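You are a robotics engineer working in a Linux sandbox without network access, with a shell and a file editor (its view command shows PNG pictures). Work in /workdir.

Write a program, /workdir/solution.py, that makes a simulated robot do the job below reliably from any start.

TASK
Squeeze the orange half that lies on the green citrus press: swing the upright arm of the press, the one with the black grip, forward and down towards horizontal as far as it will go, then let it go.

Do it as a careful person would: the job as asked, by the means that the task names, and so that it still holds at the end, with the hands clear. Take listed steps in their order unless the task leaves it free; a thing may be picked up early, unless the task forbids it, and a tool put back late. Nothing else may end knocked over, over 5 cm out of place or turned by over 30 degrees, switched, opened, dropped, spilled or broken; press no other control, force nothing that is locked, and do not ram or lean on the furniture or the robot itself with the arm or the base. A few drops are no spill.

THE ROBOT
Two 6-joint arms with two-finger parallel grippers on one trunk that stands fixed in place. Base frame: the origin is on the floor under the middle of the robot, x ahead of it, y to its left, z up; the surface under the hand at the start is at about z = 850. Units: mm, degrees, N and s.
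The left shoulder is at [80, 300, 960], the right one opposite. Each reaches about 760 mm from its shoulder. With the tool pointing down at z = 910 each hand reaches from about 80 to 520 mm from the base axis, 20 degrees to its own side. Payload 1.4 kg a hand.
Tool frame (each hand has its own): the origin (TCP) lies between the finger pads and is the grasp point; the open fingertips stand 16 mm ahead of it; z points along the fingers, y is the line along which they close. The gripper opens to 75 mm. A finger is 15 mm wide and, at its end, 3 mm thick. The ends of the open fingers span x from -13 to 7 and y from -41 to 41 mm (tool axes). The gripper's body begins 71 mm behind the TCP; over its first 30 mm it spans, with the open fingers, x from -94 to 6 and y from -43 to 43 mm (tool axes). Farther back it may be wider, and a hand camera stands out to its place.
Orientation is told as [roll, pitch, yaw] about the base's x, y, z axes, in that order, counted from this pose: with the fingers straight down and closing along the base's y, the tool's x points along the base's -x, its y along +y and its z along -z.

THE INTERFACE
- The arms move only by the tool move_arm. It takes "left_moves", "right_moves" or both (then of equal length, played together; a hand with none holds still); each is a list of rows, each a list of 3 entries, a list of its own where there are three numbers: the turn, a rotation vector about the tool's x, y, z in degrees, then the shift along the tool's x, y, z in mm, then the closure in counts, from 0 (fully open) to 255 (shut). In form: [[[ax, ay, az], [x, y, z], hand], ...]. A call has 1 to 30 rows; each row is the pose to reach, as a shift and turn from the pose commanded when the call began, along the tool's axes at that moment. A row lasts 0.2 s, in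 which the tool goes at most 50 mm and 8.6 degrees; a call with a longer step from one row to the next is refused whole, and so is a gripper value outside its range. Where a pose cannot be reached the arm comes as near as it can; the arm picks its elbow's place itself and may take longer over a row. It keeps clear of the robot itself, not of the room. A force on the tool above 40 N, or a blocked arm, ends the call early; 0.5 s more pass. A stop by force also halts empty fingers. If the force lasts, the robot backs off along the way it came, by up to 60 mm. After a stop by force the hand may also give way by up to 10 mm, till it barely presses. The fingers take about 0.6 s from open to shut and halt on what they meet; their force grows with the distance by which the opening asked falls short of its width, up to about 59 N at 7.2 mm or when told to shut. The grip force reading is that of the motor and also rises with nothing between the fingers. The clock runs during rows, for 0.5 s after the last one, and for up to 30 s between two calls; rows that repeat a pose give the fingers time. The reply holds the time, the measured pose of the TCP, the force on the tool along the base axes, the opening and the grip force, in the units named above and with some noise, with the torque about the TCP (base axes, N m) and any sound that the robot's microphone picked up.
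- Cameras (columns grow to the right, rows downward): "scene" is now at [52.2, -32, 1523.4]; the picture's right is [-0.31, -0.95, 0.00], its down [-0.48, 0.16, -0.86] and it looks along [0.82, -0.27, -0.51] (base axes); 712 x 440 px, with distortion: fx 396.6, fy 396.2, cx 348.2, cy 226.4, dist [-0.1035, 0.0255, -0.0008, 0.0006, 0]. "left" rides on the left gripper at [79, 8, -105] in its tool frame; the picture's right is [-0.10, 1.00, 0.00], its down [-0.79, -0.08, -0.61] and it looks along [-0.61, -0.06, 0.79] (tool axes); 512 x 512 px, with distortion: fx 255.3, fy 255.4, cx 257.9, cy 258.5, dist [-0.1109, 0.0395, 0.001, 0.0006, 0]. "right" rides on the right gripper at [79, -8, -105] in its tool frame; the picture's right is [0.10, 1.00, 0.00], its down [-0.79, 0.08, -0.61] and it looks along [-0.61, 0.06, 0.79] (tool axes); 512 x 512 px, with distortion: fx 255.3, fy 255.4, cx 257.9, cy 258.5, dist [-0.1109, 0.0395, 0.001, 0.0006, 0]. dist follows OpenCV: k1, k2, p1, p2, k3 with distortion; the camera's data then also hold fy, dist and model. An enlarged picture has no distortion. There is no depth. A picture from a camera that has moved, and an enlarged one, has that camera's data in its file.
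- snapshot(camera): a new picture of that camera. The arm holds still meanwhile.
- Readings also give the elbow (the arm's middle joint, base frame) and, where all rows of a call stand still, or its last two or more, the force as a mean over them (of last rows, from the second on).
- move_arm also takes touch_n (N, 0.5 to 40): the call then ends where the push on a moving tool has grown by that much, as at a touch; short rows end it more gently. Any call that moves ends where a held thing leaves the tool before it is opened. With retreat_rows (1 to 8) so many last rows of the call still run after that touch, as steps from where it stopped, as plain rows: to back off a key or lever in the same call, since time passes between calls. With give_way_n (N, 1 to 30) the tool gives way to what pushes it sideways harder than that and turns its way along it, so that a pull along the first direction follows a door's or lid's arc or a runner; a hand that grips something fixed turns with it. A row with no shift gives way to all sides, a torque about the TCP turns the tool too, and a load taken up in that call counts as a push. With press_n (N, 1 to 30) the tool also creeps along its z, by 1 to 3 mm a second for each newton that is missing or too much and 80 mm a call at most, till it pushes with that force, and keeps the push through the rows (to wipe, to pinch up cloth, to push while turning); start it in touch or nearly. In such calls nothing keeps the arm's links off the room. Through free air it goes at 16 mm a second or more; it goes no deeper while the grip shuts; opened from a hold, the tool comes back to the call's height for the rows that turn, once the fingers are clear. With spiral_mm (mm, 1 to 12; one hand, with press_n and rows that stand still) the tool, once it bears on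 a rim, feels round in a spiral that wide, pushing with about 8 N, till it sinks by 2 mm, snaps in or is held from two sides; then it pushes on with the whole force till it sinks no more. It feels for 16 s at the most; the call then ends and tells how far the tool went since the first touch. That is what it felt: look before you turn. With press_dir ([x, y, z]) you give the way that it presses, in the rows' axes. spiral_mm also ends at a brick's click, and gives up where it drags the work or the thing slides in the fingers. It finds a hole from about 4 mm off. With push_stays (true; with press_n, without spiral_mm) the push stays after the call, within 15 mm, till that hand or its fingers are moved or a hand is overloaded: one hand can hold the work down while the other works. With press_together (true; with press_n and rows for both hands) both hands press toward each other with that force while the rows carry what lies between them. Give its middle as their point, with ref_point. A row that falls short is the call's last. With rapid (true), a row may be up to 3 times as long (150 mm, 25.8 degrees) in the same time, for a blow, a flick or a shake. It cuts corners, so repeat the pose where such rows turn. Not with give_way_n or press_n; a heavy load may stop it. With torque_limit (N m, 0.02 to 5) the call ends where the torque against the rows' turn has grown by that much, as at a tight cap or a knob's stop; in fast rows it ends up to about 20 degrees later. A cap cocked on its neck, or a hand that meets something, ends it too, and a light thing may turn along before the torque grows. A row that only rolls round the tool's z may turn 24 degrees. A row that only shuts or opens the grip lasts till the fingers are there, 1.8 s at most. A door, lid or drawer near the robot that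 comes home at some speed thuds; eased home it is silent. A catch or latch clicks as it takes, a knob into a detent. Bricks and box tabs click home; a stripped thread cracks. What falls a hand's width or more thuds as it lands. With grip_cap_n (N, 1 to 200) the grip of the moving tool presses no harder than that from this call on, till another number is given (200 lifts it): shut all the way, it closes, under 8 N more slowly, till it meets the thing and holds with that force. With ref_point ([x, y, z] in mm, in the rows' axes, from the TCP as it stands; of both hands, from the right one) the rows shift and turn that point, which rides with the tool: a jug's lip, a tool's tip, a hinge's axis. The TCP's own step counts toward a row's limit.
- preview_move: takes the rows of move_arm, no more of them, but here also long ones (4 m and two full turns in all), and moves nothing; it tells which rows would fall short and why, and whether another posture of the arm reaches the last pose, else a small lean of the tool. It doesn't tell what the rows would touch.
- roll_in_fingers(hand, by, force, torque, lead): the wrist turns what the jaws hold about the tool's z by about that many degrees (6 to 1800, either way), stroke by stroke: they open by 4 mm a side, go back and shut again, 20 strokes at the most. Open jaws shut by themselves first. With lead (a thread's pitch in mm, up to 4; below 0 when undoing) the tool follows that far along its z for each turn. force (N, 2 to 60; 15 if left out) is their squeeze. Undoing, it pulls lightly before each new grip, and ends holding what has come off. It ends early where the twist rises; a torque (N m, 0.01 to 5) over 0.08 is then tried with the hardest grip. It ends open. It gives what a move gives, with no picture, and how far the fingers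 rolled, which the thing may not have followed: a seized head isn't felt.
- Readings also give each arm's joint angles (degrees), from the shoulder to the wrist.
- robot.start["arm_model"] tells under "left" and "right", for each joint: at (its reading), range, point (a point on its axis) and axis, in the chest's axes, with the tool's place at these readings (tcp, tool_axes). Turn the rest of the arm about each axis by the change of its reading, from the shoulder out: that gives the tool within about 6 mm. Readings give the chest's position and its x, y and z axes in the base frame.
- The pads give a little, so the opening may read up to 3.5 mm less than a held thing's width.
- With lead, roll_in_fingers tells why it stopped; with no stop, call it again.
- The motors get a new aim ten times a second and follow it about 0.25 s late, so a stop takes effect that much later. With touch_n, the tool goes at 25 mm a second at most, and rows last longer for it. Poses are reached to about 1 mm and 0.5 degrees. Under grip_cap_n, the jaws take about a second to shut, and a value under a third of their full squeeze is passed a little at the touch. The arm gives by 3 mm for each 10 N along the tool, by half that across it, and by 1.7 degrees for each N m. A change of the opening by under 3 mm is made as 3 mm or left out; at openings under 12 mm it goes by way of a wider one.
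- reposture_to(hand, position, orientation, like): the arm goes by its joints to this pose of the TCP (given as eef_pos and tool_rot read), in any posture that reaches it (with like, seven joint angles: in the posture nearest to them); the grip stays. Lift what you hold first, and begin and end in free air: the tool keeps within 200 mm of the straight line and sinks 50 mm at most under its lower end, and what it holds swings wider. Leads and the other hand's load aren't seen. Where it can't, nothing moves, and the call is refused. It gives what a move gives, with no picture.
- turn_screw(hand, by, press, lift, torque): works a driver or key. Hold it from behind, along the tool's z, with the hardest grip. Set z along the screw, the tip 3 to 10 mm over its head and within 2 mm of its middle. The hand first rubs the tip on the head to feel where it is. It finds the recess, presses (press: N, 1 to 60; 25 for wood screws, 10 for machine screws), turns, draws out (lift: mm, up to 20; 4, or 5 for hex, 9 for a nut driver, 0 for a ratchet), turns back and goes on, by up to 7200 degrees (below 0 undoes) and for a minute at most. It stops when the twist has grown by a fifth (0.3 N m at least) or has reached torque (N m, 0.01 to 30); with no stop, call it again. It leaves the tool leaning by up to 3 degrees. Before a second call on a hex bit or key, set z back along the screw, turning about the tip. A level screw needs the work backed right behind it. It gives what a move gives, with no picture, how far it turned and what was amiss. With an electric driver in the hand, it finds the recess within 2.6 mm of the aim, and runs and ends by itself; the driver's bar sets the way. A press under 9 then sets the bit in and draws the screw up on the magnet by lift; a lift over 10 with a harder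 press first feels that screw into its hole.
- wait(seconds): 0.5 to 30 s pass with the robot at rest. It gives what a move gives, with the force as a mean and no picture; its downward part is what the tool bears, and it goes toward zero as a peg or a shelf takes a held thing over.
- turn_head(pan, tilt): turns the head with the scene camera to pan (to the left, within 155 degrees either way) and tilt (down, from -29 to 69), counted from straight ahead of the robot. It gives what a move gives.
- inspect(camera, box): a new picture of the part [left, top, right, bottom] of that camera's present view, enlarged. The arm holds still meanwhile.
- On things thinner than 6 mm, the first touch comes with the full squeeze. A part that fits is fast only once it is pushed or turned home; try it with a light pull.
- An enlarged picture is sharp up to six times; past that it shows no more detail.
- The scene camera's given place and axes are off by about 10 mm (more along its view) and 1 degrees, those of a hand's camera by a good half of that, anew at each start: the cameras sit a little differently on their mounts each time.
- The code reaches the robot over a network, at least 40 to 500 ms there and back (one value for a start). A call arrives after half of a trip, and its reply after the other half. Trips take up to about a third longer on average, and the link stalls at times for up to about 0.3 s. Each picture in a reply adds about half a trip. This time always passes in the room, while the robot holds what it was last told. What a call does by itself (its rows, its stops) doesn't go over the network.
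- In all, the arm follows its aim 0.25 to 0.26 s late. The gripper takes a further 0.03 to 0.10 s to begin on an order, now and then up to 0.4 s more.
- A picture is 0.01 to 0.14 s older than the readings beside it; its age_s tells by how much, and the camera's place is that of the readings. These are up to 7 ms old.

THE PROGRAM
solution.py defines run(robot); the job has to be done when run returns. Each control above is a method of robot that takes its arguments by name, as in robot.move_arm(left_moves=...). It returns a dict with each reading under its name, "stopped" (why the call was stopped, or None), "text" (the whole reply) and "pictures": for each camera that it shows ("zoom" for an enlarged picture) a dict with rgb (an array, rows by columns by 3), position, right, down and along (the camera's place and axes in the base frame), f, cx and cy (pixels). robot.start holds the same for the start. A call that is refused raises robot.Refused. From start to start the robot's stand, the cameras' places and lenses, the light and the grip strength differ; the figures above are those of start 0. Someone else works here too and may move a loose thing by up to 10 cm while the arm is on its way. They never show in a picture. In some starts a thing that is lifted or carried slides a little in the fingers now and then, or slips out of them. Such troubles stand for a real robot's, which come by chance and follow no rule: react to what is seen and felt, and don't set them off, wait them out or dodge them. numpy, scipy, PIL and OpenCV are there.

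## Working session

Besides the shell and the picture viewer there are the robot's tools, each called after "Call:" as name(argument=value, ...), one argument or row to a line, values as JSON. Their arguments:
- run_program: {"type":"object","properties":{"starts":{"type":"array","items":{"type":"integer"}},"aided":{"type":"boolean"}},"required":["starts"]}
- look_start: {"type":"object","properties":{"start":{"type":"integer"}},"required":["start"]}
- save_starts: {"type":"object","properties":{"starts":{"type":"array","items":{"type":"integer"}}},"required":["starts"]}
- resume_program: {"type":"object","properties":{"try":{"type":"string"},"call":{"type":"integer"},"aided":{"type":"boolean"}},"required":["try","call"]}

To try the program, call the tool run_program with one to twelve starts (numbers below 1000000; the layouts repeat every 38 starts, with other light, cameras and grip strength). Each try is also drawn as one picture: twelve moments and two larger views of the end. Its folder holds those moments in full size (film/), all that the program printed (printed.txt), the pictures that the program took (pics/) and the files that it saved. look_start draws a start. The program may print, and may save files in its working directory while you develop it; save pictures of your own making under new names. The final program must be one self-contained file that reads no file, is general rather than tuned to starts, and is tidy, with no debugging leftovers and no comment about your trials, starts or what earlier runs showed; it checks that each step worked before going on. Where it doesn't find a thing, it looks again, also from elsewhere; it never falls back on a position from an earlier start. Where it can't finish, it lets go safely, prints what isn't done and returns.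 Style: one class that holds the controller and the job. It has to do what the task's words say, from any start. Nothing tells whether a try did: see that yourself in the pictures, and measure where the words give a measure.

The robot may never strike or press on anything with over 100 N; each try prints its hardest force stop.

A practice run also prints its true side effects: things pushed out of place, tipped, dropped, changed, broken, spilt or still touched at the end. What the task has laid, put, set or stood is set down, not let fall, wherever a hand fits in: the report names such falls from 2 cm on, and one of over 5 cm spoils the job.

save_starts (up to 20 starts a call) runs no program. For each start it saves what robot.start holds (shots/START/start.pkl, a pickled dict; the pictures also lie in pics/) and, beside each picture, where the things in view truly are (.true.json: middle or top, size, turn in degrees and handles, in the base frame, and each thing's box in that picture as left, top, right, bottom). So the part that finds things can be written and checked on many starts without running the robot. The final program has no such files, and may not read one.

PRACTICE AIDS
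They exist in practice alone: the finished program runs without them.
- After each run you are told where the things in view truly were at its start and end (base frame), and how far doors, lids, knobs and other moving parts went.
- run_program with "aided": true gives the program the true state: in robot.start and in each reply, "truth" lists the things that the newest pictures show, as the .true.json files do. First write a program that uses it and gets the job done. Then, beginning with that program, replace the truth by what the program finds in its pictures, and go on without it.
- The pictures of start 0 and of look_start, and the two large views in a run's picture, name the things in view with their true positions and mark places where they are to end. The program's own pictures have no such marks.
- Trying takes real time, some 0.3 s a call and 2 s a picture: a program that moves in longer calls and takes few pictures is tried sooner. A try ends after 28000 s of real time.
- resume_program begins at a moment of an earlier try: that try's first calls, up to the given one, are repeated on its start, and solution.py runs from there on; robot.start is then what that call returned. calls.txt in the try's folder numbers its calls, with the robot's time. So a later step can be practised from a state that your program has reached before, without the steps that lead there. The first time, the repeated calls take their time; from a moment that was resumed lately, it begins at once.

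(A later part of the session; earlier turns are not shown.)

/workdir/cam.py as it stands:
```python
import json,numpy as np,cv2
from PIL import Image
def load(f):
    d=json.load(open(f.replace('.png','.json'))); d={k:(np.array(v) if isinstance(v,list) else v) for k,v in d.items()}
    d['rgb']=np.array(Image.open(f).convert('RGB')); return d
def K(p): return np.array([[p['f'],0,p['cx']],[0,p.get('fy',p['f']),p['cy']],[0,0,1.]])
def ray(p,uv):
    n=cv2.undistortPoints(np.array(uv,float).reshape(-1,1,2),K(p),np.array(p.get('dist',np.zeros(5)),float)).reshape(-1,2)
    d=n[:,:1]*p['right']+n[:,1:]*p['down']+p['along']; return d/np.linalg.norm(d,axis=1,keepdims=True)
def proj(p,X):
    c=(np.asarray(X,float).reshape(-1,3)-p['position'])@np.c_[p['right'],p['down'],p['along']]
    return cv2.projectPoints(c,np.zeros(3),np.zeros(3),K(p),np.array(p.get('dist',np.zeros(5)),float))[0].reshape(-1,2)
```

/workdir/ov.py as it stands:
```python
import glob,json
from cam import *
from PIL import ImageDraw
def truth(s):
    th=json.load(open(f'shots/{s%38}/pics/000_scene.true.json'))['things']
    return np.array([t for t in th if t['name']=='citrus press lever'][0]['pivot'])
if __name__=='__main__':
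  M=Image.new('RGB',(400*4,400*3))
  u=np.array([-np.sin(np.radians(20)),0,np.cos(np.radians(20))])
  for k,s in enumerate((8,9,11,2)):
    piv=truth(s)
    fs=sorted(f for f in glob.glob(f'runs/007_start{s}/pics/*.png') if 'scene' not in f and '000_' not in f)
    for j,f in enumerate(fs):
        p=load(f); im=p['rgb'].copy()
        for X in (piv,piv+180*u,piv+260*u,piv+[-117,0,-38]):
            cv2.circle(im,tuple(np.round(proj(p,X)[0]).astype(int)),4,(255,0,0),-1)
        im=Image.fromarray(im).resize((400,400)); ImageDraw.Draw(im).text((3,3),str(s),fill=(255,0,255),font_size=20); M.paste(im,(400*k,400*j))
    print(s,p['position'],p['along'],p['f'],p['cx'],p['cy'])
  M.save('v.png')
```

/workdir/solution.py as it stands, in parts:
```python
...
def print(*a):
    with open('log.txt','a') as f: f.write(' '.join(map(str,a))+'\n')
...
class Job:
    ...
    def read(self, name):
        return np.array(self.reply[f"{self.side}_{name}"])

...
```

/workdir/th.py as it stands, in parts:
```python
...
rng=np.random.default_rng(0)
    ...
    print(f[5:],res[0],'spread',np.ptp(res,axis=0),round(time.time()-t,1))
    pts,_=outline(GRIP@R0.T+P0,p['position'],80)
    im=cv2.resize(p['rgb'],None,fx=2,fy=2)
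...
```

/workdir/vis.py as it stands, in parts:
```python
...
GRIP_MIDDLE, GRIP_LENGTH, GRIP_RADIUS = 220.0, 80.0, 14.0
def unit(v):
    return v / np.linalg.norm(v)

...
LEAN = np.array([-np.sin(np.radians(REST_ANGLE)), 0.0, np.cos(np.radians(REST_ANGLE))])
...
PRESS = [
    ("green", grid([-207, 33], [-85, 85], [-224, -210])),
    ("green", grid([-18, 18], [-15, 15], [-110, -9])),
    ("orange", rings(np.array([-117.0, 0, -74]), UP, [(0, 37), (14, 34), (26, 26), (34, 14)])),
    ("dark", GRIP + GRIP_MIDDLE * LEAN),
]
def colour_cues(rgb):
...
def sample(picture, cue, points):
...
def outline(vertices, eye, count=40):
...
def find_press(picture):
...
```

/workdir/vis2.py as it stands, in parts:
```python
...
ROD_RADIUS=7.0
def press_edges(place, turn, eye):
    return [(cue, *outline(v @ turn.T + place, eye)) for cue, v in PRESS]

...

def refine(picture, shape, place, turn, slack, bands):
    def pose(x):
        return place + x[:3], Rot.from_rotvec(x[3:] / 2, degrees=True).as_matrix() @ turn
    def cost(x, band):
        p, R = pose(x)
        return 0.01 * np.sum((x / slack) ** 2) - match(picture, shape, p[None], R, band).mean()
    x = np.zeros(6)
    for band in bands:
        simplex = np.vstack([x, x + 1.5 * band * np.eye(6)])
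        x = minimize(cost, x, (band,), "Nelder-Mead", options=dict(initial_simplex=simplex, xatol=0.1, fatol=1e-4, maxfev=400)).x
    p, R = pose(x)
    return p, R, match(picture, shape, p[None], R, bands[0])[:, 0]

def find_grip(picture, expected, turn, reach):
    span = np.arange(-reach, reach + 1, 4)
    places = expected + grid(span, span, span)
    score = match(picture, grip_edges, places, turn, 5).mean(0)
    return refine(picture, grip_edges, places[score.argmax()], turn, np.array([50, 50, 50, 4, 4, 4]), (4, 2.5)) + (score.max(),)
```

View /workdir/v.png

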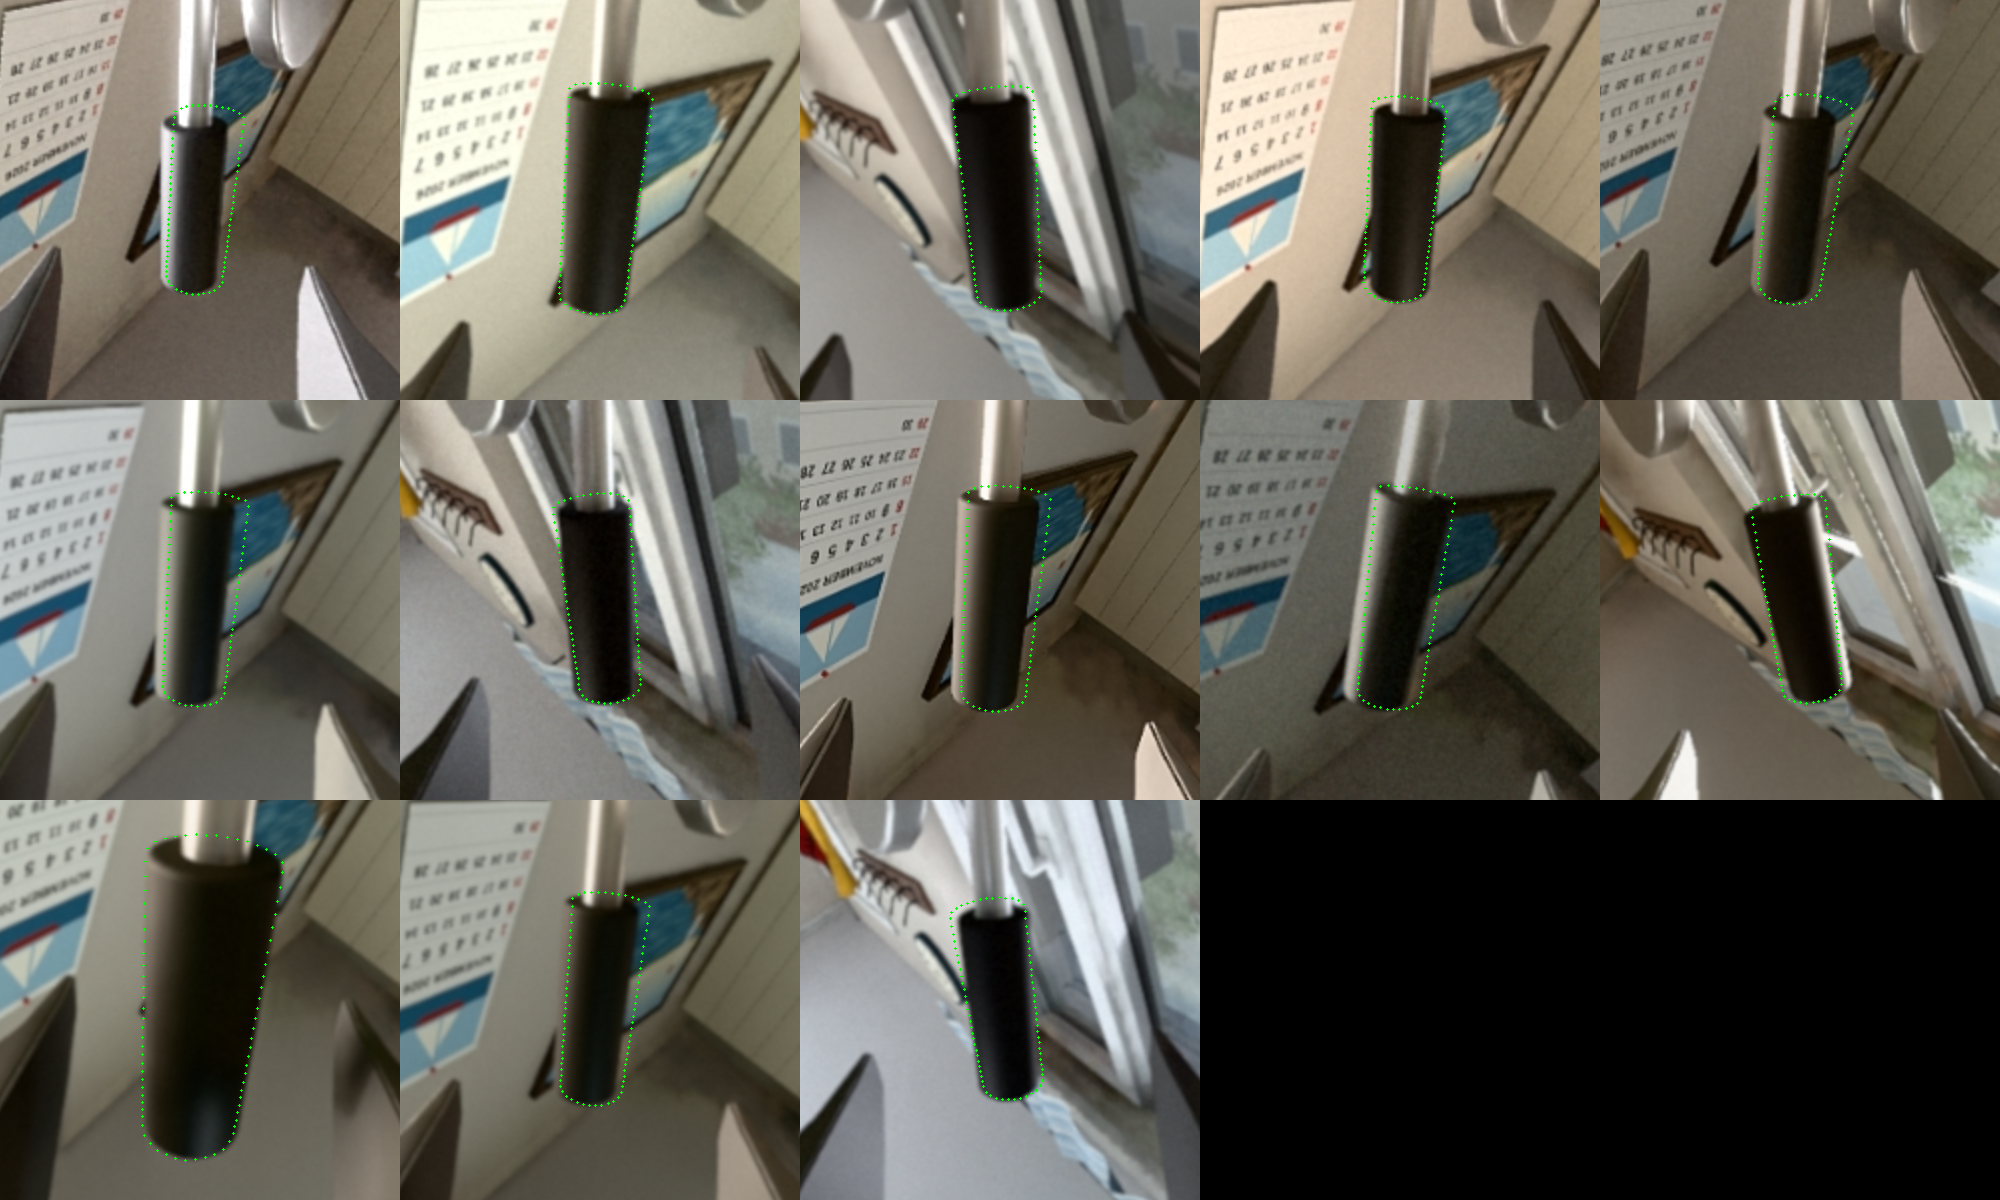

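```bash
cd /workdir && python3 - <<'E'
s=open('vis2.py').read()
a=s.index('def press_edges'); b=s.index('def refine')
s=s[:a]+'''def press_edges(place, turn, eye, band):
    outlines = [(cue, *outline(v @ turn.T + place, eye)) for cue, v in PRESS]
    return [(cue, points, band * normals) for cue, points, normals in outlines]

def grip_edges(place, turn, eye, band):
    axis = turn @ LEAN
    side = unit(np.cross(axis, place - eye))
    front = np.cross(axis, side)
    span = np.linspace(-1, 1, 12)[:, None]
    outward = np.resize([-GRIP_RADIUS, GRIP_RADIUS], span.shape) * side
    half = GRIP_LENGTH / 2 * axis
    return [
        ("dark", place + 0.8 * span * half + 0.85 * outward, 0.45 * outward),
        ("dark", place - half + ROD_RADIUS * (front + 0.5 * span * side), -band * axis),
        ("dark", place + half + GRIP_RADIUS * (0.9 * front + 0.4 * span * side), band * axis),
    ]

def match(picture, shape, places, turn, band):
    middle = places.mean(0)
    scores = []
    for cue, points, offsets in shape(middle, turn, picture["position"], band):
        points = points + (places - middle)[:, None]
        step = sample(picture, cue, points - offsets) - sample(picture, cue, points + offsets)
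        scores.append(np.tanh(np.nan_to_num(step)).mean(1))
    return np.array(scores)

'''+s[b:]
s=s.replace('(4, 2.5)) + (score','(4, 1.5)) + (score')
open('vis2.py','w').write(s)
t=open('th.py').read()
t=t.replace("    pts,_=outline","""    bad=[]
    for j in range(8):
        d=rng.normal(size=3); d-=p['along']*(d@p['along'])*.8; e=g+unit(d)*rng.uniform(110,160)
        P,R,sc,c=find_grip(p,e,np.eye(3),48)
        if np.linalg.norm(P-P0)>20: bad.append((round(sc.min(),2),round(sc.mean(),2)))
    print('   min score',res[:,4:7].min(),'  false:',np.array(sorted(bad)[-3:]).tolist())
    pts,_=outline""")
open('th.py','w').write(t)
E
python3 th.py
```

```text
007_start11/pics/011_right.png [-7.48 16.3  29.07  2.51  0.94  0.97  0.9   0.94] spread [ 3.52 10.28 10.19  2.86  0.03  0.02  0.04  0.06] 0.2
   min score 0.8713329434394836   false: [[0.3799999952316284, 0.5400000214576721], [0.5899999737739563, 0.6299999952316284], [0.7599999904632568, 0.8600000143051147]]
007_start12/pics/012_right.png [ 8.95 -4.11 -4.99  0.63  0.98  0.98  0.97  0.98] spread [4.26 4.88 5.13 4.07 0.   0.02 0.01 0.  ] 0.2
   min score 0.9616909027099609   false: [[0.20000000298023224, 0.47999998927116394], [0.4300000071525574, 0.6000000238418579], [0.5400000214576721, 0.7099999785423279]]
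007_start13/pics/011_left.png [ 4.97  1.43 -9.15  0.23  0.99  1.    0.99  1.  ] spread [2.52 4.57 2.6  2.51 0.   0.   0.   0.  ] 0.2
   min score 0.9908621907234192   false: [[0.30000001192092896, 0.5400000214576721], [0.44999998807907104, 0.7799999713897705], [0.4699999988079071, 0.7799999713897705]]
007_start15/pics/012_right.png [10.18  4.   14.14  0.12  0.97  0.98  0.97  0.98] spread [2.85 6.44 4.16 3.23 0.01 0.02 0.02 0.01] 0.3
   min score 0.9525139331817627   false: [[0.17000000178813934, 0.550000011920929], [0.3199999928474426, 0.6700000166893005], [0.4300000071525574, 0.6600000262260437]]
007_start2/pics/012_right.png [-21.3    2.11  15.35   2.38   0.93   0.95   0.91   0.93] spread [ 2.69 10.62  9.39  2.58  0.04  0.04  0.07  0.05] 0.2
   min score 0.8454546332359314   false: [[0.1599999964237213, 0.4300000071525574], [0.17000000178813934, 0.5099999904632568], [0.6399999856948853, 0.7200000286102295]]
007_start3/pics/011_right.png [5.44 8.61 1.38 1.77 0.97 0.97 0.91 0.95] spread [1.61 4.63 3.01 1.69 0.01 0.1  0.03 0.06] 0.3
   min score 0.8694637417793274   false: [[0.23000000417232513, 0.5899999737739563], [0.4099999964237213, 0.6399999856948853], [0.6499999761581421, 0.7699999809265137]]
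007_start5/pics/012_left.png [-5.69 -3.55  1.13  0.19  0.99  0.99  1.    1.  ] spread [1.97 5.15 3.48 2.99 0.   0.   0.   0.  ] 0.2
   min score 0.9869888424873352   false: [[0.03999999910593033, 0.4399999976158142], [0.25999999046325684, 0.5299999713897705], [0.38999998569488525, 0.4099999964237213]]
007_start7/pics/011_right.png [-1.67 -3.18 -0.95  2.09  0.95  0.97  0.92  0.95] spread [1.95 6.14 5.03 2.16 0.01 0.01 0.01 0.03] 0.3
   min score 0.9176403880119324   false: [[0.05999999865889549, 0.5299999713897705], [0.20000000298023224, 0.5099999904632568], [0.550000011920929, 0.75]]
007_start8/pics/012_right.png [ 17.62   8.09 -12.95   1.1    0.88   0.97   0.96   0.94] spread [2.38 5.16 3.19 4.07 0.1  0.01 0.01 0.05] 0.2
   min score 0.8568413853645325   false: [[0.15000000596046448, 0.4300000071525574], [0.15000000596046448, 0.4300000071525574], [0.18000000715255737, 0.46000000834465027]]
007_start9/pics/012_left.png [  4.11 -10.71   0.89   1.03   0.99   1.     0.99   0.98] spread [1.69 3.39 2.45 3.24 0.02 0.   0.01 0.05] 0.2
   min score 0.9695190787315369   false: [[0.3799999952316284, 0.7300000190734863], [0.41999998688697815, 0.5], [0.4399999976158142, 0.7799999713897705]]
005_start0/pics/009_right.png [8.54 2.89 0.08 0.3  0.98 0.99 0.93 0.97] spread [2.14 3.8  3.42 2.78 0.02 0.   0.03 0.01] 0.2
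   min score 0.9144167900085449   false: [[0.3499999940395355, 0.699999988079071], [0.36000001430511475, 0.7099999785423279], [0.5600000023841858, 0.7699999809265137]]
006_start0/pics/012_right.png [7.2  7.44 2.   0.22 0.97 0.98 0.94 0.97] spread [2.25 7.64 4.09 3.79 0.01 0.   0.02 0.01] 0.3
   min score 0.9249903559684753   false: [[0.4000000059604645, 0.6299999952316284], [0.4000000059604645, 0.6899999976158142], [0.5199999809265137, 0.6100000143051147]]
006_start1/pics/012_left.png [-21.37  -4.08  11.59   0.11   0.99   1.     1.     1.  ] spread [ 3.91 10.51 10.03  3.29  0.01  0.    0.    0.  ] 0.3
   min score 0.9890130162239075   false: [[0.18000000715255737, 0.38999998569488525], [0.47999998927116394, 0.7699999809265137], [0.49000000953674316, 0.7699999809265137]]
```

View /workdir/v.png

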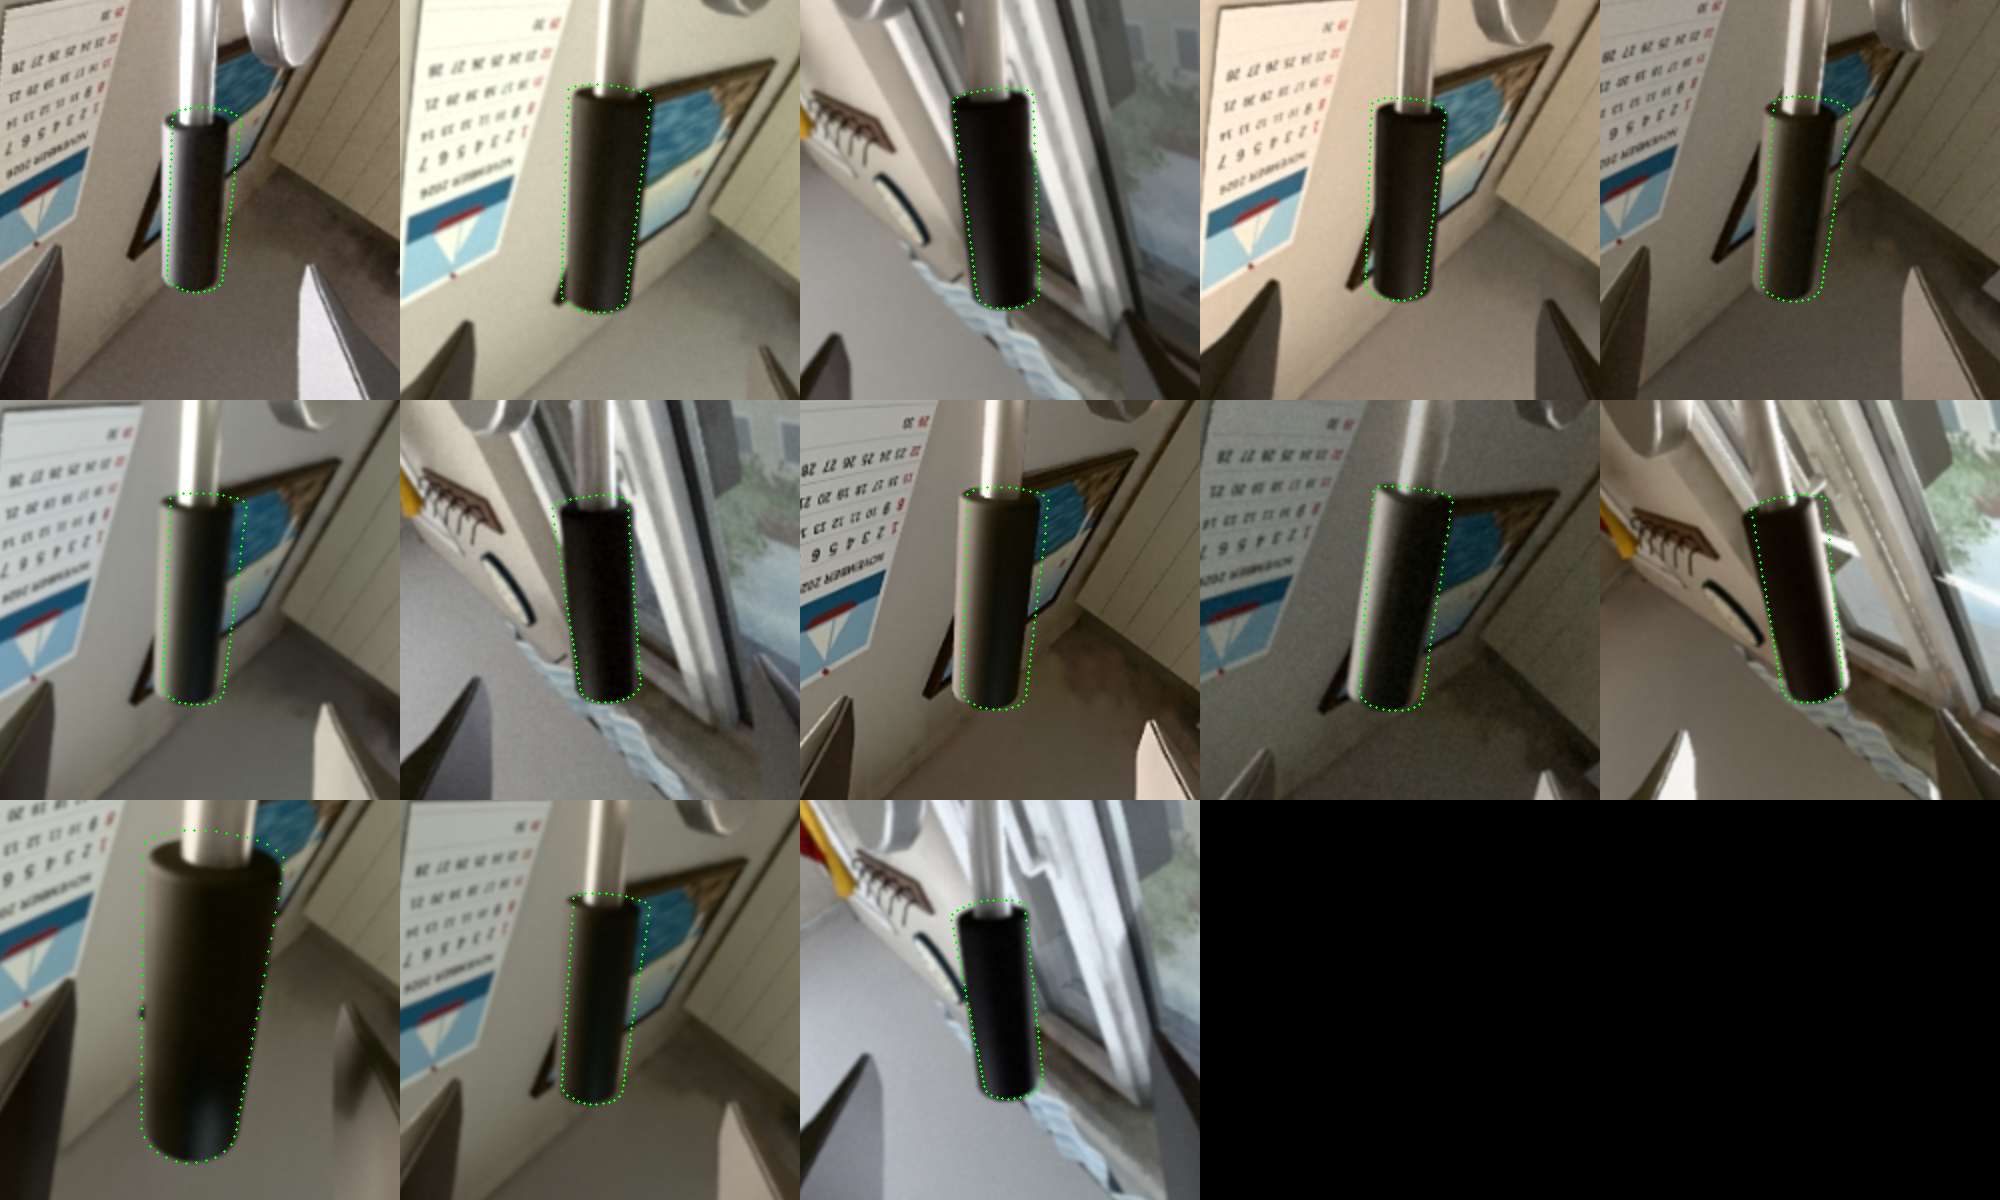

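```bash
cd /workdir
cat > tj.py <<'E'
import glob,time,re,sys
from vis import *
from cam import load,proj
from ov import truth
from PIL import Image,ImageDraw
np.set_printoptions(precision=2,suppress=True,linewidth=200)
ds=sorted(glob.glob('runs/007_start*'))
M=Image.new('RGB',(200*10,300*2))
for k,d in enumerate(ds):
    fs=sorted(glob.glob(d+'/pics/*scene.png'))[-2:]
    out=[]
    for j,f in enumerate(fs):
        p=load(f); p.update(colour_cues(p['rgb']))
        P,R,sc,c=find_press(p)
        line=np.array([P+R@np.array([-117,0,z]) for z in range(-224,-139,7)])
        print(d[5:],j,sc,sample(p,'orange',line))
        im=cv2.resize(p['rgb'],None,fx=3,fy=3,interpolation=cv2.INTER_CUBIC)
        uv=proj(p,line)*3+1
        for u in uv[::4]: cv2.circle(im,tuple(np.round(u).astype(int)),1,(255,0,255),-1)
        c=uv.mean(0).astype(int)
        M.paste(Image.fromarray(im).crop((c[0]-100,c[1]-190,c[0]+100,c[1]+110)),(200*k,300*j))
M.save('v.png')
E
python3 tj.py
```

```text
007_start11 0 [0.59 0.82 0.88 0.92] [0.   0.   0.   0.   0.01 0.   0.   0.   0.   0.   0.   0.13 0.1 ]
007_start11 1 [0.59 0.82 0.88 0.92] [2.49 2.49 2.38 2.22 2.09 2.   1.77 1.43 1.41 0.98 0.24 0.19 0.19]
007_start12 0 [0.73 0.85 0.95 0.98] [0.19 0.2  0.2  0.2  0.2  0.23 0.28 0.26 0.18 0.15 0.21 0.73 1.99]
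007_start12 1 [0.72 0.86 0.95 0.98] [3.5  3.5  3.5  3.5  3.46 3.01 2.72 2.61 2.57 2.79 2.23 1.2  2.1 ]
007_start13 0 [0.79 0.94 0.98 1.  ] [0.   0.   0.   0.   0.01 0.04 0.04 0.03 0.   0.   0.   0.   0.5 ]
007_start13 1 [0.8  0.94 0.98 0.99] [3.5  3.5  3.5  3.5  3.5  3.5  3.5  3.5  3.5  3.4  1.42 0.   0.55]
007_start15 0 [0.77 0.93 0.96 0.99] [0.   0.01 0.08 0.11 0.12 0.14 0.15 0.16 0.14 0.   0.   0.01 0.55]
007_start15 1 [0.77 0.92 0.96 0.99] [3.5  3.5  3.5  3.5  3.5  3.5  3.5  3.5  3.5  3.26 1.1  0.08 0.68]
007_start2 0 [0.63 0.84 0.88 0.97] [0.45 0.43 0.42 0.45 0.42 0.43 0.44 0.43 0.41 0.4  0.57 1.02 1.41]
007_start2 1 [0.63 0.85 0.88 0.97] [3.5  3.5  3.5  3.5  3.5  3.5  3.5  3.5  3.5  3.22 1.92 1.17 1.43]
007_start3 0 [0.67 0.84 0.89 0.93] [0.   0.   0.   0.   0.   0.   0.   0.   0.   0.   0.   0.23 0.71]
007_start3 1 [0.67 0.84 0.89 0.93] [2.85 2.7  2.63 2.54 2.5  2.48 2.34 2.08 1.93 1.44 0.39 0.32 0.74]
007_start5 0 [0.77 0.96 0.98 1.  ] [0.   0.01 0.08 0.08 0.09 0.1  0.1  0.12 0.11 0.   0.   0.   0.32]
007_start5 1 [0.77 0.96 0.98 1.  ] [3.5  3.5  3.5  3.5  3.5  3.5  3.5  3.5  3.5  3.09 0.76 0.   0.35]
007_start7 0 [0.59 0.71 0.83 0.91] [0.52 0.53 0.56 0.57 0.57 0.56 0.54 0.53 0.51 0.49 0.49 0.7  1.35]
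007_start7 1 [0.59 0.71 0.83 0.91] [3.31 3.28 2.86 2.47 2.27 2.13 2.04 1.82 1.91 1.43 0.61 0.74 1.39]
007_start8 0 [0.51 0.76 0.77 0.85] [0.   0.   0.02 0.02 0.01 0.03 0.04 0.02 0.02 0.03 0.25 0.67 0.82]
007_start8 1 [0.5  0.77 0.78 0.85] [2.08 2.05 1.91 1.74 1.59 1.47 1.31 1.09 1.05 1.09 0.75 0.83 0.95]
007_start9 0 [0.23 0.69 0.8  0.85] [0.23 0.23 0.22 0.21 0.2  0.17 0.09 0.   0.   0.3  0.79 0.85 0.94]
007_start9 1 [0.57 0.68 0.83 0.72] [3.45 3.47 3.47 3.47 3.47 3.47 3.44 3.28 2.77 1.27 0.24 0.56 0.89]
```

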